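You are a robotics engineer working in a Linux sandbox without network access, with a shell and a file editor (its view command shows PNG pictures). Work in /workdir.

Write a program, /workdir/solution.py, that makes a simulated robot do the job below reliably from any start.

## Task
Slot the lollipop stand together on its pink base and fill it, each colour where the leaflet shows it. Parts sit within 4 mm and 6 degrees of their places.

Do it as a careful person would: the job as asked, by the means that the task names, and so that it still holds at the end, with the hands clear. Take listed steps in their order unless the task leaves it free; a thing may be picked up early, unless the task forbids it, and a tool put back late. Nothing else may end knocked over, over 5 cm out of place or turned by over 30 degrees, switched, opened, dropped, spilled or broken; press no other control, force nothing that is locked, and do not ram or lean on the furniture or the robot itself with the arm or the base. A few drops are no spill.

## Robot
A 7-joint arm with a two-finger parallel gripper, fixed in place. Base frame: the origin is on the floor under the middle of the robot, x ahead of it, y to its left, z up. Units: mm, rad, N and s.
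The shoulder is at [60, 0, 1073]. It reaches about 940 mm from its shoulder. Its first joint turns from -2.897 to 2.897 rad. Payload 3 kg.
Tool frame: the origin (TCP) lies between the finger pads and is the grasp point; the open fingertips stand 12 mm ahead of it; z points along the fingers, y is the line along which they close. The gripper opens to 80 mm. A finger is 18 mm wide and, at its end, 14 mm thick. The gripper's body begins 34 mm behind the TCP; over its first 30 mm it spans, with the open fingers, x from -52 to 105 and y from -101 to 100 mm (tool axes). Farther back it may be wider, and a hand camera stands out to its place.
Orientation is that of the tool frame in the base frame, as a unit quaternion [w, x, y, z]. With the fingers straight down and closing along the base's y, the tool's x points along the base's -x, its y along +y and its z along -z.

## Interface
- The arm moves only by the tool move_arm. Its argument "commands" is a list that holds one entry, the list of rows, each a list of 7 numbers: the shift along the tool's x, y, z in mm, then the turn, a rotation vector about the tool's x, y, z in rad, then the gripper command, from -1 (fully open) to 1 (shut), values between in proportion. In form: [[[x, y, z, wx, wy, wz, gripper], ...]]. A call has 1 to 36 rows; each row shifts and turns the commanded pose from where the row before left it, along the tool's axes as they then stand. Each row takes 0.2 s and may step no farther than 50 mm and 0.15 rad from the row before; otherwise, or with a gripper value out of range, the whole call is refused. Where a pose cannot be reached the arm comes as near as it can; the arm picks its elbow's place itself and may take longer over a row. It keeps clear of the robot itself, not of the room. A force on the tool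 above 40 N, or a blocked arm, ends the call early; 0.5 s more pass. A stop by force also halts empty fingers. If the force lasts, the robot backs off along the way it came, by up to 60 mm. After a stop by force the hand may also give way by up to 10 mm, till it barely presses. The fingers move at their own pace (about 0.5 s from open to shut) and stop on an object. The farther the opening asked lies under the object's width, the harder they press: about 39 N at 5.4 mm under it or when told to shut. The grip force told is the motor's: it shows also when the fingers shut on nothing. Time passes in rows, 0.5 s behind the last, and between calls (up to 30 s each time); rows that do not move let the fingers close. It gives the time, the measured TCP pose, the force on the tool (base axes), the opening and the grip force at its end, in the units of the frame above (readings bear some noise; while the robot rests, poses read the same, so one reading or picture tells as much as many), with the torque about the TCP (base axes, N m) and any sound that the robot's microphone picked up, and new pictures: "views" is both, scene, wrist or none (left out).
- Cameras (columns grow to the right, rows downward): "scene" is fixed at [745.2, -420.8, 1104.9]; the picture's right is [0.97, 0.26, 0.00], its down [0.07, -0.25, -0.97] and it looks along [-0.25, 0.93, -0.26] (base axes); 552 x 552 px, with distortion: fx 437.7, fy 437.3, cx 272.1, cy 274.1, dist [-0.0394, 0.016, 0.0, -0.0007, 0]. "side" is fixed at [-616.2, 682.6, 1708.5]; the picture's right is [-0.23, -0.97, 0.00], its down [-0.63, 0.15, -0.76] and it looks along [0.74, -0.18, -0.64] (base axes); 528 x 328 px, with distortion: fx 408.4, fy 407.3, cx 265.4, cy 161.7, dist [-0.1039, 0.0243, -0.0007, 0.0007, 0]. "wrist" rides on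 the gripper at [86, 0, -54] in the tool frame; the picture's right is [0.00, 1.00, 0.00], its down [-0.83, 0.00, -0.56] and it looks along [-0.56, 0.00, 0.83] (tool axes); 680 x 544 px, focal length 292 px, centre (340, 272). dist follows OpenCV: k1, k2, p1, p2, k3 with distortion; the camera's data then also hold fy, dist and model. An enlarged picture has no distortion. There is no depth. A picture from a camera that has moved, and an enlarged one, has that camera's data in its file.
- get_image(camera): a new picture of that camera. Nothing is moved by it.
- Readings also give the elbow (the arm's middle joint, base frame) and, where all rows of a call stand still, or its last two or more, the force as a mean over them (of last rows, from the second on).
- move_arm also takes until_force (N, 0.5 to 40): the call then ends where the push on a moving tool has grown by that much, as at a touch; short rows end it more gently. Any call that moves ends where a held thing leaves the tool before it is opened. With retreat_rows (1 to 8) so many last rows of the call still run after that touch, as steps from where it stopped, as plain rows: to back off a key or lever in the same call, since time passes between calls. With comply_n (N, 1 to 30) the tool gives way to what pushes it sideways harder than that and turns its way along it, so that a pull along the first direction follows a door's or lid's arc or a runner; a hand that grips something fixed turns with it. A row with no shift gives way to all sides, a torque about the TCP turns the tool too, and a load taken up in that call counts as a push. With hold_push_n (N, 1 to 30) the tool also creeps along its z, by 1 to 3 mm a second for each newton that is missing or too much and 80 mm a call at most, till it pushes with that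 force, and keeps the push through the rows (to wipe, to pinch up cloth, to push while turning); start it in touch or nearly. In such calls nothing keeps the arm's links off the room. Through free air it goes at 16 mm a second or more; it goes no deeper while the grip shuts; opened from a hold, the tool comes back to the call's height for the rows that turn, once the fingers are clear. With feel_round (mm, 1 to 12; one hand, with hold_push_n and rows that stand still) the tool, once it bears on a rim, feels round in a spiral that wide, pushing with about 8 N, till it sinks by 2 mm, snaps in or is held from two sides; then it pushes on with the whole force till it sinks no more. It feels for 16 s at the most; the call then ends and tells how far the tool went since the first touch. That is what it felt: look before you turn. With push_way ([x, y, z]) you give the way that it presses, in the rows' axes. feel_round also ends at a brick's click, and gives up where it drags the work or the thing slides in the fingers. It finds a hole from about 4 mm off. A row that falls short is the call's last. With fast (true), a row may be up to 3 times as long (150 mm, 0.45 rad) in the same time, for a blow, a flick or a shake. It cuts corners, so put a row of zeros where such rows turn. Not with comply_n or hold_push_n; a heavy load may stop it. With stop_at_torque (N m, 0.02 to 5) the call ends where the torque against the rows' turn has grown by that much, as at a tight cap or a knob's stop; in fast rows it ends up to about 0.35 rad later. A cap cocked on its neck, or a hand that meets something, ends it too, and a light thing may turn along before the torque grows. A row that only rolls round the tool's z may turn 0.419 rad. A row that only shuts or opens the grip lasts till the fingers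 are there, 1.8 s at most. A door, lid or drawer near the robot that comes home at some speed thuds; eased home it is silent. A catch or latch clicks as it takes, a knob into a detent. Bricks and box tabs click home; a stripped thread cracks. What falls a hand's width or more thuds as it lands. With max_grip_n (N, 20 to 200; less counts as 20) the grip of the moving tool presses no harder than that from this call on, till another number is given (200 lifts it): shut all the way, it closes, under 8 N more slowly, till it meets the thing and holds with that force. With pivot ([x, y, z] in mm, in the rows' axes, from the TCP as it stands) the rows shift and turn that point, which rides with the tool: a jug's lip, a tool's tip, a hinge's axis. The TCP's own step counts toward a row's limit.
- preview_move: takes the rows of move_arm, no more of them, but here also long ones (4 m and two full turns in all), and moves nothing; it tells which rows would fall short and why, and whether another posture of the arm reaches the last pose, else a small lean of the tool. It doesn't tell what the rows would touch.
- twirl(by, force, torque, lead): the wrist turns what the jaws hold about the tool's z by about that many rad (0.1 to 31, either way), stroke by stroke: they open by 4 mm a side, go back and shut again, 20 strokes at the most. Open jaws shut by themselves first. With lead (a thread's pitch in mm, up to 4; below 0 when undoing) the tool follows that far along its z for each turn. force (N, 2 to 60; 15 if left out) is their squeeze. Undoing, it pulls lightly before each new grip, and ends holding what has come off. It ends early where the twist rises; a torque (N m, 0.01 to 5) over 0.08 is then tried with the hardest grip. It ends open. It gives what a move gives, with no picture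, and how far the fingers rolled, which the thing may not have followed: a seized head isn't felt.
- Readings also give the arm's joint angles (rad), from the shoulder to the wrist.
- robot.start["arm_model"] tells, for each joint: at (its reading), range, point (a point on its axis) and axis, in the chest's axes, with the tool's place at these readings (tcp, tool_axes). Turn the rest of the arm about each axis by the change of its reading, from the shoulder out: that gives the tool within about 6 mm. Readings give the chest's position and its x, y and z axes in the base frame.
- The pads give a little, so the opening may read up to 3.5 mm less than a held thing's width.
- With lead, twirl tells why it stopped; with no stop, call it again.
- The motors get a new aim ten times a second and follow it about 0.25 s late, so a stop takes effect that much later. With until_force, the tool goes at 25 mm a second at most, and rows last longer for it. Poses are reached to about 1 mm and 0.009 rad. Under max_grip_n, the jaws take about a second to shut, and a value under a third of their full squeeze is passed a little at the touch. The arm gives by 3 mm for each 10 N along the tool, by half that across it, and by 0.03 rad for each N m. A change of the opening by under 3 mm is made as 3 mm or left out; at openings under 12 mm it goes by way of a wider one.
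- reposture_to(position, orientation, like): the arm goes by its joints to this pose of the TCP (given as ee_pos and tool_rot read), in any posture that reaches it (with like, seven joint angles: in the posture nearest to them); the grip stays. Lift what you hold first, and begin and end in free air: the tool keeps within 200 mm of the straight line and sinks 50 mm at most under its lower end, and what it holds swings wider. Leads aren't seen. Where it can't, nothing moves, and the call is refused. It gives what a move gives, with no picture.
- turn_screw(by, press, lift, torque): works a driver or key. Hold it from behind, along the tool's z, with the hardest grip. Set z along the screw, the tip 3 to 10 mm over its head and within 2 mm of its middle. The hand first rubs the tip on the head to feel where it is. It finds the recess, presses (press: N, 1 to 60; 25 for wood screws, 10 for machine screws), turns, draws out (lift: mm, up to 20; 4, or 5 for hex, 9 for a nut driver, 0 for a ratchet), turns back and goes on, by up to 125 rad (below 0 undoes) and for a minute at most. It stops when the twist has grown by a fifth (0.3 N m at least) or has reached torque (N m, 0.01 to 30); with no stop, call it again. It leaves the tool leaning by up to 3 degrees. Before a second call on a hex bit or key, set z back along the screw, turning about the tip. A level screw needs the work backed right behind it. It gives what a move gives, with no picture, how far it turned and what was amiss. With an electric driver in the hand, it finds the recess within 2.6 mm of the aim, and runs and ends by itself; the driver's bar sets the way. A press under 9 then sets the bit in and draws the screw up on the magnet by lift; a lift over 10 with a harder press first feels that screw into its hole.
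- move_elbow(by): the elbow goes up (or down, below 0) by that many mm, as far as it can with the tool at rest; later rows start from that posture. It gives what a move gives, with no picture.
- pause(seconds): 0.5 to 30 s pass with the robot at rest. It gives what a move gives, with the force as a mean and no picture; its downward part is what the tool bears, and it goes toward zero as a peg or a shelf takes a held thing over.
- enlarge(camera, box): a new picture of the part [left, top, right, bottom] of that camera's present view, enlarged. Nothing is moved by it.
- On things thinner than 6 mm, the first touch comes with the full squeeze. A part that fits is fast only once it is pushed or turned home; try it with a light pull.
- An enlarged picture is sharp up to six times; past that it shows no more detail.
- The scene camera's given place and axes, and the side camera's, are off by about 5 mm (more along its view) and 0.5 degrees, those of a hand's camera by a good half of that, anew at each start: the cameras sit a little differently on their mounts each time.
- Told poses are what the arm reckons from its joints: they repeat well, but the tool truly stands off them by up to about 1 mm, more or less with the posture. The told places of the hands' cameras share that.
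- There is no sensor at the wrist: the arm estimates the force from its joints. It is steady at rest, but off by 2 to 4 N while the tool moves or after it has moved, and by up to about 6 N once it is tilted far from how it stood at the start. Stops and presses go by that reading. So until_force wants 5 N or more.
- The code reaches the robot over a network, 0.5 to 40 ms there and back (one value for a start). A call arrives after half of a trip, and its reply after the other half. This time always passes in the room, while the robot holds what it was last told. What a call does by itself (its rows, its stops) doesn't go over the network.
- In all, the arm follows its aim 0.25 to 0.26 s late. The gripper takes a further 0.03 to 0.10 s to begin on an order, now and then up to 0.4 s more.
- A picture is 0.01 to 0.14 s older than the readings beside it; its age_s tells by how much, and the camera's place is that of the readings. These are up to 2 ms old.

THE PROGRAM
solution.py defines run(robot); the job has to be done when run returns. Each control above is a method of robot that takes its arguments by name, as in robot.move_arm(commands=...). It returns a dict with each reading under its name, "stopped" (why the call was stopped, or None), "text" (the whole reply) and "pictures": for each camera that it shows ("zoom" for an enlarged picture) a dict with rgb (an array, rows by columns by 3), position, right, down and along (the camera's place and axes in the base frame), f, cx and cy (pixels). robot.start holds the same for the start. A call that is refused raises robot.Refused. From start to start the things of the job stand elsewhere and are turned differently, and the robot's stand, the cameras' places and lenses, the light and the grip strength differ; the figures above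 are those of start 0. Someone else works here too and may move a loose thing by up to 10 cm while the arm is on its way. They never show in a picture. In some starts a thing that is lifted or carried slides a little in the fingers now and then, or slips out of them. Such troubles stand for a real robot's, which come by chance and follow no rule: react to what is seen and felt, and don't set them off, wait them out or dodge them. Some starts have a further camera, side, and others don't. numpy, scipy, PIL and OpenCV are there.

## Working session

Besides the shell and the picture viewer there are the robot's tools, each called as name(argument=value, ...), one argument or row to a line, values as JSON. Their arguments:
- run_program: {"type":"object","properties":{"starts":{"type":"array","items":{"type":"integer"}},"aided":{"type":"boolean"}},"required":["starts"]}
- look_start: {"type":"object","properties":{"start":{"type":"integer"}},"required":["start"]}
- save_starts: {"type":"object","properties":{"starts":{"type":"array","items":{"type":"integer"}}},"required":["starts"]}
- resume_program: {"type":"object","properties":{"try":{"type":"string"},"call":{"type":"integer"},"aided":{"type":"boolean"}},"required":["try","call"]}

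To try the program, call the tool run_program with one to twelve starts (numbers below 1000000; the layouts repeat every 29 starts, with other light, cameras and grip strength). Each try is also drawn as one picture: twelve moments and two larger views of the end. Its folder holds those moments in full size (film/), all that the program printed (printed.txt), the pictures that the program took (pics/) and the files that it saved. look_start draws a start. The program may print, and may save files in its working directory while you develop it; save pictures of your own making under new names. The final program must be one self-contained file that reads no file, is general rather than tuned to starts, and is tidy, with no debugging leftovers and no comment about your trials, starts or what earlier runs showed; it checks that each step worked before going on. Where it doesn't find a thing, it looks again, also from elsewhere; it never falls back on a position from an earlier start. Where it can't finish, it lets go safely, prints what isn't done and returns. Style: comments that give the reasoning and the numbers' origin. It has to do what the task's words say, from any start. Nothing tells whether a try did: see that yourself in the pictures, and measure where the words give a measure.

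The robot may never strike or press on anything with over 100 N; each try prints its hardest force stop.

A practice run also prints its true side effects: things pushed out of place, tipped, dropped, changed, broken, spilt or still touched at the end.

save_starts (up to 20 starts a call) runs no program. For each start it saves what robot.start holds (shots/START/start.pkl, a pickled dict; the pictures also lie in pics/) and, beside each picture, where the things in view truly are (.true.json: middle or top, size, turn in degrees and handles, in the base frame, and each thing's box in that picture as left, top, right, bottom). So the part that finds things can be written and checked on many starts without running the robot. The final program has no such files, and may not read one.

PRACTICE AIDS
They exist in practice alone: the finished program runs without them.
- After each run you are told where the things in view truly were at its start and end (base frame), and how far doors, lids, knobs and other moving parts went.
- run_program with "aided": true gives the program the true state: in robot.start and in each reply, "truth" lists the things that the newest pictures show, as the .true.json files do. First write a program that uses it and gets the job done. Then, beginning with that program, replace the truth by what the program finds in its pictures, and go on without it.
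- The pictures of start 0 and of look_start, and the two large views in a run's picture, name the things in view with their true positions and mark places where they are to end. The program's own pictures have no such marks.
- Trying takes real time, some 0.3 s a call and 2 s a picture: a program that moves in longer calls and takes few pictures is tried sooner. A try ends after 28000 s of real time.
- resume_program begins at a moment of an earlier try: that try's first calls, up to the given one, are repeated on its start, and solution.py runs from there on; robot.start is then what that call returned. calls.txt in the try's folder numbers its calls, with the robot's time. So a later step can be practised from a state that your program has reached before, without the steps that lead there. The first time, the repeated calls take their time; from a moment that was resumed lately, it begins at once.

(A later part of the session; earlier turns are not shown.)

```bash
cd /workdir && cat src/f_arm.py src/g_planning.py src/h_stand.py
```

```text
# ---------------------------------------------------------------------------------------------------------------------
# Driving the robot
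# ---------------------------------------------------------------------------------------------------------------------

class Arm:
    """The robot's controls in terms of poses. Rows add up on the commanded pose, so that is tracked here as aim."""

    def __init__(self, robot):
        self.robot, self.kinematics, self.camera = robot, Kinematics(robot.start), Camera()
        self.aim = np.eye(4)
        self.read(robot.start)
        self.width = self.opening

    def read(self, reading):
        w, x, y, z = reading["tool_rot"]
        self.tool = shift(reading["ee_pos"]) @ turn(Rotation.from_quat([x, y, z, w]).as_rotvec())
        self.posture, self.opening = np.array(reading["joint angles"]), reading["opening"]
        self.force, self.stopped = np.array(reading["force"]), reading["stopped"]
        distance, angle = apart(self.aim, self.tool)
        self.short = bool(self.stopped) or distance > 4 or angle > 0.03
        if self.short:
            self.aim = self.tool

    def pass_through(self, poses, **options):
        """One row for each pose, and a last one in which the arm comes to rest."""
        grip = float(np.clip(1 - self.width / 40, -1, 1))
        for batch in np.array_split(poses, 1 + (len(poses) - 1) // 35):
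            steps = [inv(a) @ b for a, b in zip([self.aim, *batch], [*batch, batch[-1]])]
            rows = [[*step[:3, 3].tolist(), *turn_of(step).tolist(), grip] for step in steps]
            reading = self.robot.move_arm(commands=[rows], **options)
            self.aim = batch[-1]
            self.read(reading)
            if self.short:
                break

    def move(self, goal, step=15, **options):
        """A straight move, in rows of step mm."""
        distance, angle = apart(self.aim, goal)
        count = max(1, int(np.ceil(max(distance / step, angle / 0.08))))
        change = inv(self.aim) @ goal
        self.pass_through([self.aim @ shift(share * change[:3, 3]) @ turn(share * turn_of(change))
                           for share in np.linspace(0, 1, count + 1)[1:]], **options)

    def swing_through(self, postures):
        """Takes the tool along the curve that it makes when all joints turn evenly, at 3/4 of a row's limits."""
        if np.any(np.greater(apart(self.aim, self.tool), (1.5, 0.014))):  # more than the arm's own error: left by a stop
            self.aim = self.tool
        rows = []
        for first, last in zip([self.posture, *postures], postures):
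            rough = self.kinematics.forward(np.linspace(first, last, 11))[0]
            pace = np.max([apart(a, b) for a, b in zip(rough, rough[1:])] / np.array([37, 0.11]))
            rows.extend(np.linspace(first, last, 2 + int(10 * pace))[1:])
        self.pass_through(self.kinematics.forward(rows)[0])

    def reposture(self, posture):
        """Rows leave the elbow to the arm, so it may have to be set. Where that is refused, it stays as it is."""
        goal = self.kinematics.forward(posture)[0][0]
        x, y, z, w = Rotation.from_matrix(goal[:3, :3]).as_quat().tolist()
        with contextlib.suppress(self.robot.Refused):
            reading = self.robot.reposture_to(position=goal[:3, 3].tolist(), orientation=[w, x, y, z],
                                              like=posture.tolist())
            self.aim = goal
            self.read(reading)

    def set_fingers(self, width):
        self.width = min(width, 80)
        self.move(self.aim)

    def picture(self):
        return self.robot.get_image(camera="wrist")["pictures"]["wrist"]

    def view_of(self, picture):
        return View(picture, self.camera, moved(self.tool, [PALM, *finger_boxes(self.opening)]))

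    def look(self):
        return self.view_of(self.picture())

    def look_closely(self, view, points):
        """Enlarged views of the points, from where the given view was taken, in tiles that are enlarged about threefold."""
        pixels, size = view.project(points), np.array(view.rgb.shape[1::-1])
        left, top = np.clip(pixels.min(0) - [90, 35], 0, size - 60)
        right, bottom = np.clip(pixels.max(0) + [90, 35], 60, size)
        rows = np.linspace(top, bottom, 2 + int((bottom - top) / 230))
        replies = (self.robot.enlarge(camera="wrist", box=[int(left), int(upper), int(right), int(lower)])
                   for upper, lower in zip(rows, rows[1:]))
        return [self.view_of(reply["pictures"]["zoom"]) for reply in replies]

    def balance_white(self):
        """Sets the camera's gains so that the white shanks of the open fingers come out grey."""
        view = self.look()
        shanks = np.array([[[10, s * (self.opening / 2 + out + back / 3), -back] for back in range(16, 30, 2)]
                           for s in (1, -1) for out in (8, 10, 12)])
        white = np.median(view.sample(view.project(carry(self.tool, shanks))), (0, 1))
        gains = self.camera.gains / white
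        self.camera.gains = np.float32(gains / gains.min())


# ---------------------------------------------------------------------------------------------------------------------
# Planning grips and routes
# ---------------------------------------------------------------------------------------------------------------------

IMPOSSIBLE = 1000.0
STAND_OFF = 60.0  # the hand comes in and leaves along its fingers by this much
BALL_WIDTH, BALL_AHEAD = 26.0, 4.5  # a ball sinks into the pads' grooves; held this far out, the tips clear the table
ARM_FOOT, MAST = box(-130, 150, -100, 100, 0, 1000), box(-175, -160, 165, 180, 0, 1600)  # as the room cameras show them


def crowding(room, least, ample):
    """A cost that grows as the room shrinks from ample to least."""
    return np.where(room < least, IMPOSSIBLE, 3 * np.clip((ample - room) / (ample - least), 0, 1) ** 2)


def raised(pose, height):
    return shift(height * Z) @ pose


def backed(tool, distance=STAND_OFF):
    return tool @ shift(-distance * Z)


def spread_over(poses, balls):
    """Centres (poses, balls, 3) and radii of balls that ride with each of the poses."""
    poses = np.array(poses)
    return balls[:, :3] @ poses[:, :3, :3].transpose(0, 2, 1) + poses[:, None, :3, 3], balls[:, 3]


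def tools_round(point, azimuth, tilts):
    """Tool poses at a point, from all sides, with the fingers closing along a level line."""
    return [shift(point) @ turn((azimuth + aside * DEG) * Z) @ turn(tilt * DEG * Y) @ DOWN
            for aside in range(0, 360, 15) for tilt in tilts]


def grips_to_fit(thing):
    """Cost, tool pose and width of each grip in which the hand camera sees what has to be slotted in."""
    if isinstance(thing.shape, Lollipop):
        # By the ball, the stick slanting towards the camera: its tip is then seen, and the hand keeps off the card.
        stick = -thing.pose[:3, 2]
        for tool in tools_round(thing.pose[:3, 3], heading(stick), range(-54, 55, 9)):
            x, y, z = stick @ tool[:3, :3]
            slant = np.arctan2(x, z) / DEG
            if abs(y) < 0.55 and 30 < slant < 58:
                yield ((slant - 45) / 14) ** 2 + (y / 0.45) ** 2, backed(tool, BALL_AHEAD), BALL_WIDTH
        return
    if thing.shape is SIDE:  # by the two edges of its post, so that the camera faces the panel
        spots = [(cost, shift(POST_X, 0, SIDE_HEIGHT - depth) @ turn(s * np.pi / 2 * Z))
                 for s in (1, -1) for cost, depth in ((0, 26), (0.5, 17))]
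        width, leans = POST_WIDTH, (0, 12, 24, 36, -12, -24)
    else:  # from above and off the middle, so that the camera looks down past the near end
        width, heights, offsets = ((RAIL_WIDTH, (15, 18), (28, 5, 50)) if thing.shape is RAIL
                                   else (CARD_THICKNESS, (CARD_HEIGHT - 26, CARD_HEIGHT - 14), (40, 60)))
        spots = [(abs(x - offsets[0]) / 30 + 0.5 * (z > heights[0]), turn(angle * Z) @ shift(-x, 0, z))
                 for x in offsets for z in heights for angle in (0, np.pi)]
        leans = (0, 12, 24, -12, -24)
    for (cost, spot), lean in itertools.product(spots, leans):
        tool = thing.pose @ spot @ DOWN @ turn(-lean * DEG * Y)
        if room_round(*spread_over([tool], HAND_BALLS), thing.boxes)[0] > 4:
            yield cost + (lean / 30) ** 2, tool, width


def grips_to_shift(thing):
    """As above, for merely laying a thing elsewhere. Any grip on a lollipop will do that keeps off its frill."""
    if not isinstance(thing.shape, Lollipop):
        yield from grips_to_fit(thing)
        return
    stick, fingers = -thing.pose[:3, 2], finger_boxes(BALL_WIDTH) + finger_boxes(BALL_WIDTH + 14)
    frill = np.array([[*FRILL_RADIUS * level(angle)[:2], -STICK_START, 0] for angle in np.arange(0, 360, 30) * DEG]
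                     + [[0, 0, -down, STICK_RADIUS] for down in range(24, 50, 3)])
    for tool in tools_round(thing.pose[:3, 3], heading(stick), range(-48, 49, 12)):
        sideways, steepness = abs(stick @ tool[:3, 1]), -tool[2, 2]
        if sideways < 0.05:
            yield 4 + 6 * (1 - steepness), shift((STICK_START + 12) * stick) @ backed(tool, 6), 2 * STICK_RADIUS
        away = -unit(stick - (stick @ tool[:3, 1]) * tool[:3, 1])
        for aside in (0, 2, 4):  # a slanting grip holds the ball nearer to the pads' edge
            grip = shift(aside * away) @ backed(tool, BALL_AHEAD)
            if room_round(*spread_over([inv(grip) @ thing.pose], frill), fingers)[0] > 0:
                yield 2 * sideways + 3 * (1 - steepness) + aside / 2, grip, BALL_WIDTH
                break


def alike_poses(shape, pose):
    """The poses in which a shape fills the same room."""
    count = 24 if isinstance(shape, Lollipop) else 1 if shape is SIDE else 2
    return [pose @ turn(2 * np.pi * k / count * Z) for k in range(count)]


def nearest_alike(shape, pose, near):
    if isinstance(shape, Lollipop):
        return shift(pose[:3, 3]) @ swing(near[:3, 2], pose[:3, 2]) @ shift(-near[:3, 3]) @ near
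    return min(alike_poses(shape, pose), key=lambda alike: apart(alike, near)[1])


class Reach(typing.NamedTuple):
    """How the hand takes or leaves a thing."""
    cost: float = IMPOSSIBLE
    tool: np.ndarray = None
    width: float = 0.0  # of the thing between the pads
    gap: float = 0.0  # of the open fingers
    rise: float = 0.0  # that lifts the thing clear of all else
    empty: np.ndarray = None  # posture from which the empty hand moves in
    laden: np.ndarray = None  # posture with the thing lifted


def cheapest(reaches):
    return sorted(reaches, key=lambda reach: reach.cost)


class Planner:
    """Plans over the scene's table, among the given things."""

    def __init__(self, kinematics, scene, things):
        self.kinematics, self.scene, self.things = kinematics, scene, things
        self.boxes, self.floor = [ARM_FOOT, MAST] + boxes_of(things), scene.table_height

    def room(self, centres, radii):
        return np.minimum(room_round(centres, radii, self.boxes), (centres[..., 2] - radii).min(1) - self.floor)

    def rise_for(self, shape, pose):
        rises = np.arange(40, 141, 10)
        rooms = self.room(*spread_over([raised(pose, rise) for rise in rises], shape.balls))
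        return rises[np.argmax(rooms >= min(20, rooms.max()))] + shape.sag

    def for_hand(self, tool, width, rise, cost=0.0):
        """Weighs a pose of the hand alone. Its tips may come close to the table, whose height is known well."""
        way = [backed(tool, distance) for distance in (0, 12, 25, 40, STAND_OFF)]
        way += [raised(tool, height) for height in np.linspace(0, rise, 5)[1:]]
        cost += crowding(self.room(*spread_over(way, HAND_BALLS)).min(), 4, 16)
        reaches = [Reach()]
        for gap, risk in ((round(width + 14), 0), (round(width + 7), 1)) if cost < IMPOSSIBLE else ():
            fingers = room_round(*spread_over(way, hand_balls(gap)[len(HAND_BALLS):]), self.boxes).min()
            tips = min(pose[2, 3] - np.abs(pose[2, :3]) @ half for pose, half, _ in moved(tool, finger_boxes(gap)))
            risk += crowding(fingers, 0.5, 7) + crowding(tips - self.floor, -1, 1.5)
            reaches.append(Reach(cost + risk, tool, width, gap, rise))
            if risk < 1:
                break
        return cheapest(reaches)[0]

    def for_arm(self, reach, near=None):
        """Adds the best posture of the arm, if need be one near a given posture, and its cost."""
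        postures = self.kinematics.postures(reach.tool) if reach.cost < IMPOSSIBLE else []
        if len(postures):
            balls = self.kinematics.arm_balls(postures)[1:]
            costs = self.kinematics.strain(postures) + crowding(self.room(*balls), 8, 45)
            costs += crowding(room_round(*balls, [MAST], within=110), 60, 110)  # the elbow nears it as the hand rises
            if near is not None:  # swinging the wrist over makes for a long carry
                costs += 0.3 * np.abs(postures[:, 4] - near[4])
            for index in np.argsort(costs)[:12:4]:
                empty, laden = (self.kinematics.follow(postures[index], end)
                                for end in (backed(reach.tool), raised(reach.tool, reach.rise)))
                if costs[index] < IMPOSSIBLE and empty is not None and laden is not None:
                    return reach._replace(cost=reach.cost + costs[index], empty=empty, laden=laden)
        return Reach()

    def delivery(self, shape, hold, width, goals, posture, bound=IMPOSSIBLE):
        """The best way to leave a thing at one of alike goals, given its pose in the tool frame."""
        best, rise = Reach(), self.rise_for(shape, goals[0])
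        for reach in cheapest(self.for_hand(goal @ inv(hold), width, rise) for goal in goals):
            if reach.cost < min(best.cost, bound):
                best = cheapest([best, self.for_arm(reach, posture)])[0]
        return best

    def picks(self, thing, grips):
        """The grips for which the hand has room. A thing that lies under another is taken only if need be."""
        lifted = spread_over([raised(thing.pose, height) for height in (3, 6, 10, 15)], thing.shape.balls)
        covered = room_round(*lifted, boxes_of(t for t in self.things if isinstance(t.shape, Part))).min() < -1.5
        rise = self.rise_for(thing.shape, thing.pose)
        return cheapest(self.for_hand(tool, width, rise, cost + 3 * covered) for cost, tool, width in grips)

    def transfer(self, thing, picks, goals, bound=IMPOSSIBLE):
        """The best of the picks for bringing the thing to a goal, with the cost of the whole."""
        best = Reach()
        for pick in picks:
            pick = self.for_arm(pick) if pick.cost < bound else pick
            if pick.cost < bound:
                hold = inv(pick.tool) @ thing.pose
                drop = self.delivery(thing.shape, hold, pick.width, goals, pick.laden, bound - pick.cost)
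                total = pick.cost + drop.cost
                if total < bound:
                    best, bound = pick._replace(cost=total), total - 0.3  # a smaller gain is not worth the search
        return best

    def fitting(self, thing, goal):
        return self.transfer(thing, self.picks(thing, grips_to_fit(thing)), alike_poses(thing.shape, goal))

    def free_spots(self, thing):
        """Cost and pose of unlike ways for the thing to lie on the table in easy reach, the roomy and near ones first."""
        flat = shift(*-thing.pose[:2, 3], 0) @ lying(thing, self.floor)
        spots = [shift(self.kinematics.shoulder * [1, 1, 0] + radius * level(azimuth * DEG)) @ turn(yaw * DEG * Z) @ flat
                 for radius in range(380, 760, 45) for azimuth in range(-150, 150, 5) for yaw in range(0, 360, 45)]
        spots = np.array([spot for spot in spots if self.scene.from_edge(spot[:3, 3]) > 55
                          and min(map(self.scene.from_edge, carry(spot, thing.shape.feet))) > 45])
        rooms = room_round(*spread_over(spots, thing.shape.balls), self.boxes)
        costs = crowding(rooms, 15, 55) + norm(spots[:, :3, 3] - thing.pose[:3, 3], axis=1) / 300
        while costs.min() < IMPOSSIBLE:
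            best = np.argmin(costs)
            yield costs[best], spots[best]
            unlike = np.abs(spots - spots[best])
            costs[(unlike[:, :3, :3].max((1, 2)) < 0.1) & (unlike[:, :3, 3].max(1) < 80)] = IMPOSSIBLE

    def shifting(self, thing, goal, later):
        """The pick and the spot for laying a thing where the later planner can best take it for its goal."""
        picks = cheapest(self.for_arm(pick) for pick in self.picks(thing, grips_to_shift(thing)))[:12]
        least, best = IMPOSSIBLE, (Reach(), None)
        for cost, spot in itertools.islice(later.free_spots(thing), 60):
            if picks[0].cost + cost + 2.5 > least:  # leaving it and taking it again cost that much at best
                break
            cost += min(later.fitting(Thing(thing.shape, spot), goal).cost, 8)  # at worst it is shifted once more
            pick = self.transfer(thing, picks, [spot], least - cost)
            if pick.cost + cost < least:
                least, best = pick.cost + cost, (pick, spot)
        return best

    def rooms_along(self, postures, balls):
        """The room round arm, hand and load at every 10 mm or so of moves from each posture to the next."""
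        ends = spread_over(self.kinematics.forward(postures)[0], balls)[0]
        counts = 2 + norm(np.diff(ends, axis=0), axis=2).max(1) // 10
        dense = np.vstack([np.linspace(a, b, int(count)) for a, b, count in zip(postures, postures[1:], counts)])
        tools, centres, radii = self.kinematics.arm_balls(dense)
        return np.minimum(self.room(*spread_over(tools, balls)), self.room(centres, radii))

    def route(self, start, goal, balls):
        """Legs, each of postures, from start to goal: straight up, round the shoulder as low as is clear, and down."""
        bend_to, shoulder = self.kinematics.bend_to, self.kinematics.shoulder
        ends = self.kinematics.forward([start, goal])[0][:, :3, 3] - shoulder
        count = 2 + int(np.abs(goal - start).max() / 0.4)
        radii, azimuths, heights = (np.linspace(*pair, count) for pair in (norm(ends[:, :2], axis=1), heading(ends.T),
                                                                           ends[:, 2]))
        cramped = [max(0, 25 - self.rooms_along([end, end], balls)[0]) for end in (start, goal)]
        best_room, best = 6, None
        for rise in (None, 0, 30, 60, 90, 130, 180, 240):
            points = np.c_[radii * np.cos(azimuths), radii * np.sin(azimuths),
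                           heights if rise is None else np.full(count, heights.max() + rise)]
            across = bend_to(np.linspace(start, goal, count), shoulder + points)
            up, down = ([posture, *bend_to(np.tile(posture, (4, 1)), shoulder + np.linspace(end, point, 5)[1:])]
                        for posture, end, point in zip((start, goal), ends, points[[0, -1]]))
            room = min(self.rooms_along(leg, balls).min() + excused
                       for leg, excused in zip((up, down, across), (*cramped, 0)))
            if room > best_room:
                best_room, best = room, [up, *(across[k:k + 3] for k in range(0, count - 1, 2)), down[::-1]]
            if room > 18:
                break
        if best is None:
            raise Retry("there is no clear way")
        return [leg[1:] for leg in best if norm(leg[-1] - leg[0]) > 0.002]


# ---------------------------------------------------------------------------------------------------------------------
# The stand. Its frame is the base's: seen from the front, x runs to the right and y to the back.
# ---------------------------------------------------------------------------------------------------------------------

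SLOT_FLOOR = BASE_HEIGHT - SLOT_DEPTH


class Place:
    """Where a part belongs, the places that bear it, and the thing that sits there."""

    def __init__(self, name, shape, pose, bearers):
        self.name, self.shape, self.pose, self.bearers, self.thing = name, shape, pose, bearers, None


class Stand:
    def __init__(self, base, rows):
        """places are in the order of the leaflet's steps."""
        self.base, self.rest = base, base.pose
        sides = [Place(name + " side", SIDE, shift(x, 0, SLOT_FLOOR) @ turn(np.pi / 2 * Z), [])
                 for name, x in (("left", -SLOT_X), ("right", SLOT_X))]
        rails = [Place(name + " rail", RAIL, shift(0, y, SLOT_FLOOR + height - RAIL_NOTCH), sides)
                 for name, (y, height) in zip(("back", "front"), SEATS)]
        card = Place("header card", CARD, shift(0, FORK_X, SLOT_FLOOR + FORK_FLOOR - CARD_NOTCH), sides)
        holes = [Place(f"{colour} lollipop in the {rail.name}", LOLLIPOPS[colour],
                       rail.pose @ shift(x, 0, RAIL_HEIGHT - HOLE_DEPTH + STICK_END), [rail])
                 for rail, row in zip(rails, rows) for x, colour in zip(HOLE_XS, row)]
        self.places = [*sides, *rails[::-1], card, *holes]  # the low rail first: it spaces the sides for the high one

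    @property
    def things(self):
        return [self.base] + [place.thing for place in self.places if place.thing]

    def due(self, place):
        """The pose that a part has in a stand without play."""
        return self.base.pose @ place.pose

    def opening(self, place):
        """The pose in which a part meets its bearers as they stand: a side can lean by 4 degrees in its slot."""
        due = self.due(place)
        foot = carry(due, place.shape.feet.mean(0) + RAIL_NOTCH * Z)
        offsets = [carry(bearer.thing.pose @ inv(self.due(bearer)), foot) - foot for bearer in place.bearers]
        return shift(np.mean(offsets, 0) * [1, 1, 0]) @ due if offsets else due

    def empty(self):
        return [place for place in self.places if not place.thing]

    def coming(self, place):
        """Stand-ins for the parts that will have been added by the time this place is filled."""
        return [Thing(other.shape, self.due(other)) for other in self.empty()[:self.empty().index(place)]]

    def leaning(self):
        """The places of sides that lean by over a degree. From 2.4 degrees on they no longer right themselves."""
        return [place for place in self.places if place.shape is SIDE and place.thing
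                and abs(place.thing.pose[:3, 2] @ self.base.pose[:3, 0]) > 1.2 * DEG]

    def shift_to(self, pose):
        change = pose @ inv(self.base.pose)
        for thing in self.things:
            thing.pose = change @ thing.pose

    def fit(self, views, scene):
        """Brings the poses of base, sides and rails up to date. False if the stand is not seen where it was."""
        self.shift_to(self.rest)
        places = [place for place in self.places if place.thing and place.shape in (SIDE, RAIL)]
        frame = [self.base] + [place.thing for place in places]
        whole = np.array([1.5, 1.5, 1, 0.003, 0.003, 0.008])

        def arrange(values):
            base = self.rest @ shift((values[:6] * whole)[:3]) @ turn((values[:6] * whole)[3:])
            return [base] + [base @ place.pose @ (shift(0.4 * a, 0.3 * b, 0) @ turn(0.03 * c * X) if place.shape is SIDE
                                                  else shift(1.5 * a, 0.5 * b, 0.4 * c))
                             for place, (a, b, c) in zip(places, values[6:].reshape(-1, 3))]

        fit = Fit([thing.shape for thing in frame], views, arrange, 3 + 3 * len(frame), boxes_of(scene.things, frame))
        if fit.share > 0.5:
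            self.shift_to(fit.pose)
            for thing, pose in zip(frame, fit.poses):
                thing.pose = pose
        return fit.share > 0.5

    def find(self, views, scene):
        """Looks for the stand all about the place where it stood."""
        first = self.rest
        tops = scene.plan(views, BASE_HEIGHT).matches(["pink"], rectangle(236, 156), rectangle(276, 196))
        for guess in [first] + [nearest_alike(BASE, raised(top, -BASE_HEIGHT), first) for top in tops[:1]]:
            self.shift_to(guess)
            self.rest = fit_things(self.things, views, (6, 6, 0.3), (0.001, 0.001, 0.05),
                                   boxes_of(scene.things, self.things)).pose
            if self.fit(views, scene):
                return
        self.rest = first
        self.shift_to(first)

    def sits(self, place, views, scene):
        """Whether a part that was let go has its feet home and leans only by its play. None if it is not seen well."""
        thing = place.thing
        fit = fit_things([thing], views, 2, 0.04, boxes_of(scene.things, [thing]))
        if scene.gone(thing, fit.pose, views) or (fit.samples > 60 and fit.share < 0.35):
            return False
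        if not fit.good:
            return None
        goal, thing.pose = nearest_alike(place.shape, self.opening(place), fit.pose), fit.pose
        off = np.abs(carry(fit.pose, place.shape.feet) - carry(goal, place.shape.feet))
        return bool(np.all(off < np.maximum([4, 4, 0], place.shape.home)) and apart(fit.pose, goal)[1] < 12 * DEG)
```

```bash
cd /workdir && head -c 29000 src/i_job.py
```

```text
# ---------------------------------------------------------------------------------------------------------------------
# The job
# ---------------------------------------------------------------------------------------------------------------------

TOUCH = 9.0  # N; the force reading is off by up to 4 N on the move
AWKWARD = 4.5  # a dearer grip than this is so cramped that the thing is better laid elsewhere first
PATIENCE = 30  # steps without a further place being filled


class Job:
    def __init__(self, robot):
        self.arm, self.scene, self.stand = Arm(robot), Scene(), None
        self.held, self.hold = None, None  # the thing in the hand and its pose in the tool frame
        self.sag = 0  # how much lower than that it may hang
        self.pick, self.origin = None, None  # how and from what pose it was taken
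        self.to_blame = []  # the posture to blame if something now goes wrong
        self.trouble = None  # the last Retry, until things have been looked at again
        self.way_is_clear = self.approved = False

    def planner(self, but=(), also=()):
        things = [thing for thing in (*self.scene.things, *also) if thing not in (*but, self.held)]
        return Planner(self.arm.kinematics, self.scene, things)

    @property
    def base(self):
        return self.scene.all(BASE)[0]

    def loose(self, shape):
        return [thing for thing in self.scene.all(shape) if thing not in self.stand.things]

    # Moving ----------------------------------------------------------------------------------------------------------

    def check_hold(self):
        if self.held:
            self.held.pose = self.arm.tool @ self.hold
            if self.arm.opening < 0.4 * self.pick.width:
                lost, self.held = self.held, None
                self.scene.things.remove(lost)
                raise Retry(f"the {lost.shape.name} has slipped out")

    def move(self, goal, **options):
        self.arm.move(goal, **options)
        self.check_hold()

    def travel(self, posture):
        balls = hand_balls(round(self.arm.opening))
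        if self.held:
            load = self.held.shape.balls
            sagging = inv(self.arm.tool) @ raised(self.held.pose, -self.sag)
            balls = np.vstack([balls, np.c_[carry(sagging, load[:, :3]), load[:, 3]]])
        self.to_blame = [posture]
        for leg in self.planner().route(self.arm.posture, posture, balls):
            self.arm.swing_through(leg)
            if not self.arm.stopped and (self.arm.short or np.abs(self.arm.posture - leg[-1]).max() > 0.35):
                self.arm.reposture(leg[-1])
            self.check_hold()
            if self.arm.short:
                raise Retry("the arm was stopped on its way")

    # Looking ---------------------------------------------------------------------------------------------------------

    def look_down(self, point, yaw=0, tilt=0.1):
        """A list of one view of a point, or of none. It is taken from over shoulder height, above all on a table."""
        shoulder, planner = self.arm.kinematics.shoulder, self.planner()
        out = (point - shoulder) * [1, 1, 0]
        for radius in np.arange(np.clip(norm(out), 520, 850), 400, -40):
            tool = (shift(shoulder + radius * unit(out) + 30 * Z) @ turn((heading(out) + yaw * DEG) * Z)
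                    @ shift((330 * tilt - 150) * X) @ turn(tilt * Y) @ DOWN)  # the point is then in mid picture
            reach = planner.for_arm(planner.for_hand(backed(tool, -STAND_OFF), 66, 0))
            if reach.cost < AWKWARD:
                self.travel(reach.empty)
                self.to_blame = []
                return [self.arm.look()]
        return []

    def look_round(self, point):
        """Views of a point from the left, from above and from the right."""
        return self.look_down(point, -80, 0.2) + self.look_down(point, 0, 0.5) + self.look_down(point, 80, 0.2)

    def beside(self, point, degrees, radius=600):
        """A point at a handy distance from the shoulder, that much further round it."""
        shoulder = self.arm.kinematics.shoulder
        return shoulder + radius * level(heading(point - shoulder) + degrees * DEG)

    def find_base(self):
        """Turns from where the hand is until the base is seen, and learns the camera's place and the table from it."""
        first = self.arm.tool[:3, 3]
        for aside in (0, 30, 60, -30, 90, -60, 120, -90, -120):
            for eye, direction in base_rays(self.look_down(self.beside(first, aside))):
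                middle = eye + 400 * direction / max(-direction[2], 0.3)  # at about a table's height
                self.arm.balance_white()  # again, since the fingers take on some of the colour of what is under them
                views = [view for aside in (-50, -25, 0, 25) for view in self.look_down(self.beside(middle, aside))]
                views += self.look_round(middle)
                rays = base_rays(views)
                middle = meeting_point(rays) if len(rays) > 1 else middle
                for top in Plan(views, middle, 200, middle[2]).matches(["pink"], rectangle(236, 156),
                                                                       rectangle(276, 196))[:1]:
                    base = Thing(BASE, raised(top, -BASE_HEIGHT))
                    for _ in range(2):
                        fit = calibrate(self.arm.camera, base, views)
                        base.pose = fit.pose
                    if fit.good:
                        self.scene.things, self.scene.table_height = [base], base.pose[2, 3]
                        self.scene.table_outline = Plan(views, middle, 900, base.pose[2, 3]).table_outline()
                        return views
                    self.arm.camera.offset = np.eye(4)
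        raise Stuck("the pink base was not found")

    def complete_scene(self, views):
        """Finds what is not known yet, looking from further places for as long as something is missing."""
        self.scene.find_missing(views)
        for aside, radius in ((-25, 700), (20, 700), (-50, 600), (0, 500), (45, 600), (0, 850)):
            if not self.scene.missing():
                break
            views = views[-3:] + self.look_round(self.beside(self.base.middle, aside, radius))
            self.scene.find_missing(views)

    def survey(self):
        self.arm.set_fingers(80)
        self.arm.balance_white()
        views = self.find_base()
        self.complete_scene(views)
        for leaflet in self.scene.all(LEAFLET):
            rows = read_leaflet(leaflet, views) or read_leaflet(leaflet, self.look_round(carry(leaflet.pose, 150 * X)))
            if rows:
                self.choose_front()
                self.stand = Stand(self.base, rows)
                return
        raise Stuck("the leaflet could not be read")

    def choose_front(self):
        """The base is the same both ways round. The stand faces the arm, and failing that the lollipops."""
        sweets = np.mean([thing.middle for thing in self.scene.things if isinstance(thing.shape, Lollipop)], 0)
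        front = unit(self.arm.kinematics.shoulder - self.base.middle) + 0.6 * unit(sweets - self.base.middle)
        self.base.pose = min(alike_poses(BASE, self.base.pose), key=lambda pose: pose[:3, 1] @ front)

    def look_again(self):
        """Forgets whatever is no longer where it was, and finds it anew."""
        self.arm.set_fingers(80)
        views = self.trouble.views + self.look_round(self.arm.tool[:3, 3])
        if not self.stand.fit(views, self.scene):
            views += self.look_round(self.base.middle)
            self.stand.find(views, self.scene)
        for thing in [thing for thing in self.scene.things if thing not in self.stand.things]:
            fit = fit_things([thing], views, 2, 0.02, boxes_of(self.scene.things, [thing]))
            if self.scene.gone(thing, thing.pose, views) or (fit.samples > 60 and not fit.good):
                self.scene.things.remove(thing)
        self.complete_scene(views)
        self.trouble, self.way_is_clear = None, False

    def fit_stand(self, views):
        if not self.stand.fit(views, self.scene):
            raise Retry("the stand is not where it was")

    def fit_held(self, view, just_taken=False):
        """Measures the thing's pose in the hand, if it is seen. Along the pads it can slide and pivot, but not across."""
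        shape, tool, screens = self.held.shape, self.arm.tool, boxes_of(self.scene.things, [self.held])
        by_ball = self.pick.width == BALL_WIDTH  # a ball turns every way, but cannot go far and still be held
        turns, views = np.array([0.04] * 3 if by_ball else [0.01, 0.03, 0.01]), [view]

        def fit_from(pose, doubt):
            along = 2 * (min(doubt, 0.75) if by_ball else doubt)
            deeper = 0.1 * along if shape is CARD and view in views else along  # edge on, it shows little of its depth
            return fit_things([Thing(shape, pose)], views, (along, 1, deeper), turns * doubt, screens, tool)

        fit = fit_from(self.held.pose, 1 if just_taken else 0.15)
        if fit.support < 0.7 and shape is CARD:
            corner = min(carry(self.held.pose, shape.balls[:, :3]), key=lambda point: view.project(point)[1])
            views = self.arm.look_closely(view, [corner, tool[:3, 3]])
            fit = fit_from(self.held.pose, 0.5)
        if fit.support < 0.7:
            down = unit(carry(turn(-turn_of(tool)), -Z) * [1, 0, 1])
            slides, pivots = (range(0, 9, 4), range(-54, 55, 18)) if by_ball else (range(0, 41, 4), range(-30, 31, 3))
            guesses = np.array([tool @ shift(slide * down) @ turn(pivot * DEG * Y) @ self.hold
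                                for slide in slides for pivot in pivots])
            if not by_ball:
                filled = colour_share(views, np.array([carry(pose, shape.inside) for pose in guesses]), shape.colour, [])
                guesses = [*guesses[len(pivots) // 2::len(pivots)], *guesses[np.argsort(-filled)[:24:2]]]
            fits = [fit_from(self.held.pose, 1)] + [fit_from(fit_from(pose, 3).pose, 1) for pose in guesses]
            least = max(0.7, fit.support + 0.15) if fit.good else 0.55  # hiding edges must not pass for seeing them
            fit = max((other for other in fits if other.good and other.support > least and other.seen > fit.seen + 5),
                      key=lambda other: other.support + other.closeness, default=fit)
        if fit.good and by_ball:  # how far off its tip is has to be told from sizes, so a pixel's error counts
            views = self.arm.look_closely(view, carry(fit.pose, [BALL_RADIUS * Z, -STICK_END * Z]))
            fit = max(fit_from(fit.pose, 0.5), fit, key=lambda other: other.good and other.support > 0.55)
        if fit.good:
            self.held.pose, self.hold = fit.pose, inv(tool) @ fit.pose
        self.sag = shape.sag if fit.good else 60
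        return fit.good

    # Taking and leaving ----------------------------------------------------------------------------------------------

    def take(self, thing, pick):
        self.arm.set_fingers(pick.gap)
        self.travel(pick.empty)
        tool = pick.tool
        for distance in (20, 0):  # it may be moved at any time, so it is looked at before each leg
            view = self.arm.look()
            fit = self.scene.locate(thing, [view], (2.5, 2.5, 0.7), (0.015, 0.015, 0.04))
            if fit.support < 0.7:
                fit = max(fit, self.scene.locate(thing, [view], 4, 0.08), key=lambda fit: fit.closeness * fit.good)
            change = fit.pose @ inv(thing.pose)
            if not fit.good or self.scene.gone(thing, fit.pose, [view]):
                self.move(backed(tool))
                raise Retry(f"the {thing.shape.name} is not where it was", view)
            tool = shift(carry(change, tool[:3, 3])) @ turn(turn_of(change) * Z) @ shift(-tool[:3, 3]) @ tool
            thing.pose = fit.pose
            self.move(backed(tool, distance), step=5, until_force=TOUCH)
            if apart(self.arm.tool, backed(tool, distance))[0] > 4:
                self.move(backed(tool))
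                raise Retry(f"something is in the way to the {thing.shape.name}")
        self.arm.set_fingers(0)
        if abs(self.arm.opening - pick.width) > min(4, 0.6 * pick.width):
            self.arm.set_fingers(pick.gap)
            self.move(backed(tool))
            raise Retry(f"the fingers missed the {thing.shape.name}")
        self.held, self.hold, self.pick, self.origin = thing, inv(self.arm.tool) @ thing.pose, pick, thing.pose
        self.move(raised(self.arm.aim, pick.rise), step=8)
        gripped = inv(self.hold)[:3, 3]
        self.fit_held(self.arm.look(), just_taken=True)
        if norm(carry(self.hold, gripped)) > (4 if thing.shape is CARD else 9):
            self.leave_at(self.origin, pick.gap)
            raise Retry(f"the {thing.shape.name} has slid in the fingers")

    def release(self, gap):
        self.held.pose, self.held = self.arm.tool @ self.hold, None
        self.arm.set_fingers(self.arm.opening + 0.3)  # takes the squeeze off before the pads part from it
        self.arm.set_fingers(gap)
        self.move(backed(self.arm.aim), step=8)

    def bring_over(self, pose):
        """Carries the held thing to above a pose, and sets the hand anew if it slides. Gives the reach and a view."""
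        shape = self.held.shape
        for _ in range(4):
            feet = carry(self.hold, shape.feet)
            drop = self.planner().delivery(shape, self.hold, self.pick.width, alike_poses(shape, pose), self.arm.posture)
            if drop.cost >= IMPOSSIBLE:
                break
            self.travel(drop.laden)
            view = self.arm.look()
            self.fit_held(view)
            if norm(carry(self.hold, shape.feet) - feet, axis=1).max() < 8:
                return drop, view
        return None, None

    def leave_at(self, spot, gap):
        tool = nearest_alike(self.held.shape, spot, self.held.pose) @ inv(self.hold)
        self.move(raised(tool, max(0, self.arm.tool[2, 3] - tool[2, 3])))
        self.move(raised(tool, -30), step=2.5, until_force=TOUCH)
        self.move(raised(self.arm.tool, 0.3))  # takes the strain off it
        self.release(gap)

    def put_down(self, *spots):
        """Sets the held thing down: at a given spot if that can be done, else at a free one or where it came from."""
        free = () if self.held.shape in (SIDE, CARD) else itertools.islice(self.planner().free_spots(self.held), 40)
        for spot in itertools.chain(spots, (spot for _, spot in free), [self.origin]):
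            drop, _ = self.bring_over(spot)
            if drop:
                return self.leave_at(spot, drop.gap)
        raise Stuck(f"there is no room for the {self.held.shape.name}")

    # Slotting in -----------------------------------------------------------------------------------------------------

    def misfit(self, goal):
        """How far each foot of the held thing is from its place."""
        return carry(self.held.pose, self.held.shape.feet) - carry(goal, self.held.shape.feet)

    def goal_of(self, place):
        return nearest_alike(place.shape, self.stand.opening(place), self.held.pose)

    def sight(self):
        """Measures the held thing and the stand in one picture, so that the camera's errors cancel."""
        view = self.arm.look()
        if not self.fit_held(view):
            raise Retry(f"the {self.held.shape.name} is not seen in the hand")
        self.fit_stand([view])

    def hover(self, place, aside):
        """Brings the feet just over their place. The hand turns only in steps of half a degree, so that comes first."""
        lift = shift(aside * np.cross(Z, self.arm.tool[:3, 1]) + (place.shape.entry + 4) * Z)
        for _ in range(3):
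            self.move(lift @ self.goal_of(place) @ inv(self.hold), step=8)
            self.sight()
            above = lift @ self.goal_of(place)
            uneven = np.ptp(self.misfit(above), axis=0).max()
            if uneven < 1.5 and np.all(np.less(apart(self.held.pose, above), (5, 1.5 * DEG))):
                break
        for _ in range(3):
            off = self.misfit(above).mean(0)
            if np.all(np.abs(off) < [0.55, 0.55, 1.5]):
                break
            self.move(shift(-off) @ self.arm.aim, step=5)

    def lower(self, place):
        """Goes down until something is felt, and tells how high over its place each foot then is."""
        self.move(raised(self.arm.aim, -self.misfit(self.goal_of(place))[:, 2].mean() - 6), step=2, until_force=TOUCH)
        self.sight()
        return self.misfit(self.goal_of(place))[:, 2]

    def seat(self, place):
        drop, view = self.bring_over(self.stand.due(place))
        if not drop:
            raise Retry(f"the grip does not suit the {place.name}")
        self.fit_stand([view])
        for aside in (0, 1, -1, 2, -2):  # along the line of sight, where a picture tells least
            self.hover(place, aside * place.shape.play)
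            heights = self.lower(place)
            if -4 < heights.max() < place.shape.home:
                break
            self.move(raised(self.arm.aim, place.shape.entry + 4 - heights.min()))
        else:
            self.move(raised(self.arm.aim, drop.rise - place.shape.entry))
            raise Retry(f"the {place.name} does not go in")
        tool = raised(self.arm.tool, 0.3)
        if isinstance(place.shape, Lollipop):  # its hole has 4.5 degrees of play: it is leant back, not left to topple
            pivot = shift(carry(self.held.pose, (HOLE_DEPTH / 2 - STICK_END) * Z))
            leaning = (self.base.pose @ turn(-4 * DEG * X))[:3, 2]
            tool = pivot @ swing(self.held.pose[:3, 2], leaning) @ inv(pivot) @ tool
        self.move(tool, step=2)
        place.thing = self.held
        self.release(drop.gap)
        place.thing.pose = nearest_alike(place.shape, place.thing.pose, self.stand.due(place))
        views = [self.arm.look()]
        if not (self.stand.fit(views, self.scene) and self.stand.sits(place, views, self.scene)):
            self.inspect()

    def straighten(self, place):
        """Stands a side up between the fingers. They stop 2 mm short of it, since letting go of a grip can tip it."""
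        due, planner, reaches = self.stand.due(place), self.planner(), []
        for angle, roll, lean in itertools.product((0, 180), range(-30, 31, 15), range(-48, 49, 16)):
            slant = np.sin(abs(roll) * DEG)  # a far side is reached only with the fingers slanting across it
            pads = (due @ shift(POST_X, 0, SIDE_HEIGHT - 11 - 12 * slant) @ turn(angle * DEG * Z) @ DOWN
                    @ turn(roll * DEG * X) @ turn(lean * DEG * Y))
            reach = planner.for_hand(backed(pads, 3), 30 + 50 * slant, 0, (lean / 30) ** 2 + 6 * slant)
            reaches.append(planner.for_arm(reach, self.arm.posture))
        reach = cheapest(reaches)[0]
        if reach.cost >= IMPOSSIBLE:
            raise Stuck(f"the {place.name} leans and cannot be reached")
        self.arm.set_fingers(reach.gap)
        self.travel(reach.empty)
        self.move(reach.tool, step=5, until_force=TOUCH)
        x, y, z = np.abs(due[:3, 1] @ reach.tool[:3, :3])
        self.arm.set_fingers((10 + 18 * (x + z)) / y)  # leaves 10 mm between the nearest corners of the 18 mm pads
        self.arm.robot.pause(seconds=1)
        self.arm.set_fingers(reach.gap)
        self.move(backed(reach.tool))
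        self.fit_stand([self.arm.look()])

    # The steps -------------------------------------------------------------------------------------------------------

    def lay_elsewhere(self, thing, place):
        """Lays a thing where it can be taken when its place's turn has come. False if no way to do so is found."""
        pick, spot = self.planner([thing]).shifting(thing, self.stand.due(place),
                                                    self.planner([thing], self.stand.coming(place)))
        if spot is not None:
            self.take(thing, pick)
            self.put_down(spot)
        return spot is not None

    def clear_the_way(self):
        """Goes through the job in thought. What the growing stand would put out of reach is laid elsewhere now."""
        used = []
        for place in self.stand.empty():
            goal, coming = self.stand.due(place), self.stand.coming(place)
            costs = {thing: self.planner([thing, *used], coming).fitting(thing, goal).cost
                     for thing in self.loose(place.shape) if thing not in used}
            for thing in sorted(costs, key=costs.get)[:1]:
                used.append(thing)
                if costs[thing] > AWKWARD and place.shape not in (SIDE, CARD):
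                    self.lay_elsewhere(thing, place)
        self.way_is_clear = True

    def fill(self, place):
        picks = {thing: self.planner([thing]).fitting(thing, self.stand.due(place))
                 for thing in self.loose(place.shape)}
        if not picks:
            raise Retry(f"no {place.shape.name} is to be seen")
        thing = min(picks, key=lambda thing: picks[thing].cost)
        if picks[thing].cost < IMPOSSIBLE:
            self.take(thing, picks[thing])
            self.seat(place)
        elif not any(self.lay_elsewhere(thing, place) for thing in picks):
            raise Stuck(f"the {place.shape.name} cannot be reached")

    def inspect(self):
        """Looks at the stand from all round. A part that bears others sits right if they do."""
        self.arm.set_fingers(80)
        views = self.look_round(self.base.middle)
        self.fit_stand(views)
        filled = [place for place in self.stand.places if place.thing]
        for place in filled:
            if not any(place in other.bearers for other in filled) and self.stand.sits(place, views, self.scene) is False:
                place.thing = None
                raise Retry(f"the {place.name} does not sit right", *views)

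    def step(self):
        if self.held:
            self.put_down()
        elif not self.stand:
            self.survey()
        elif self.trouble:
            self.look_again()
        elif self.stand.leaning():
            self.straighten(self.stand.leaning()[0])
        elif not self.way_is_clear:
            self.clear_the_way()
        elif self.stand.empty():
            self.fill(self.stand.empty()[0])
        else:
            self.inspect()
            self.approved = not self.stand.leaning()

    def do(self):
        fewest, steps = np.inf, 0
        while not self.approved:
            try:
                self.step()
            except Retry as trouble:
                print("Trying again:", trouble)
                self.trouble = trouble
                self.arm.kinematics.failed += self.to_blame
            steps += 1
            if self.stand and len(self.stand.empty()) < fewest:
                fewest, steps, self.arm.kinematics.failed = len(self.stand.empty()), 0, []
            if steps > PATIENCE:
                raise Stuck("the same step keeps failing")

    def let_go(self):
        """Sets down what is held, by touch where it is if there is no better way, and takes the hand clear."""
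        with contextlib.suppress(Retry, Stuck):
            if self.held:
                self.put_down()
        with contextlib.suppress(Retry):
            if self.held:
                lowest = carry(self.held.pose, self.held.shape.balls[:, :3])[:, 2].min()
                self.move(raised(self.arm.aim, self.scene.table_height - lowest), step=5, until_force=TOUCH)
                self.release(self.pick.gap)


def run(robot):
    job = Job(robot)
    try:
        job.do()
    except (Stuck, robot.Refused) as trouble:
        job.let_go()
        undone = [place.name for place in job.stand.empty() + job.stand.leaning()] if job.stand else ["everything"]
        print(f"Not finished: {trouble}. Not in place: {', '.join(undone) or 'nothing, as far as was seen'}.")
```

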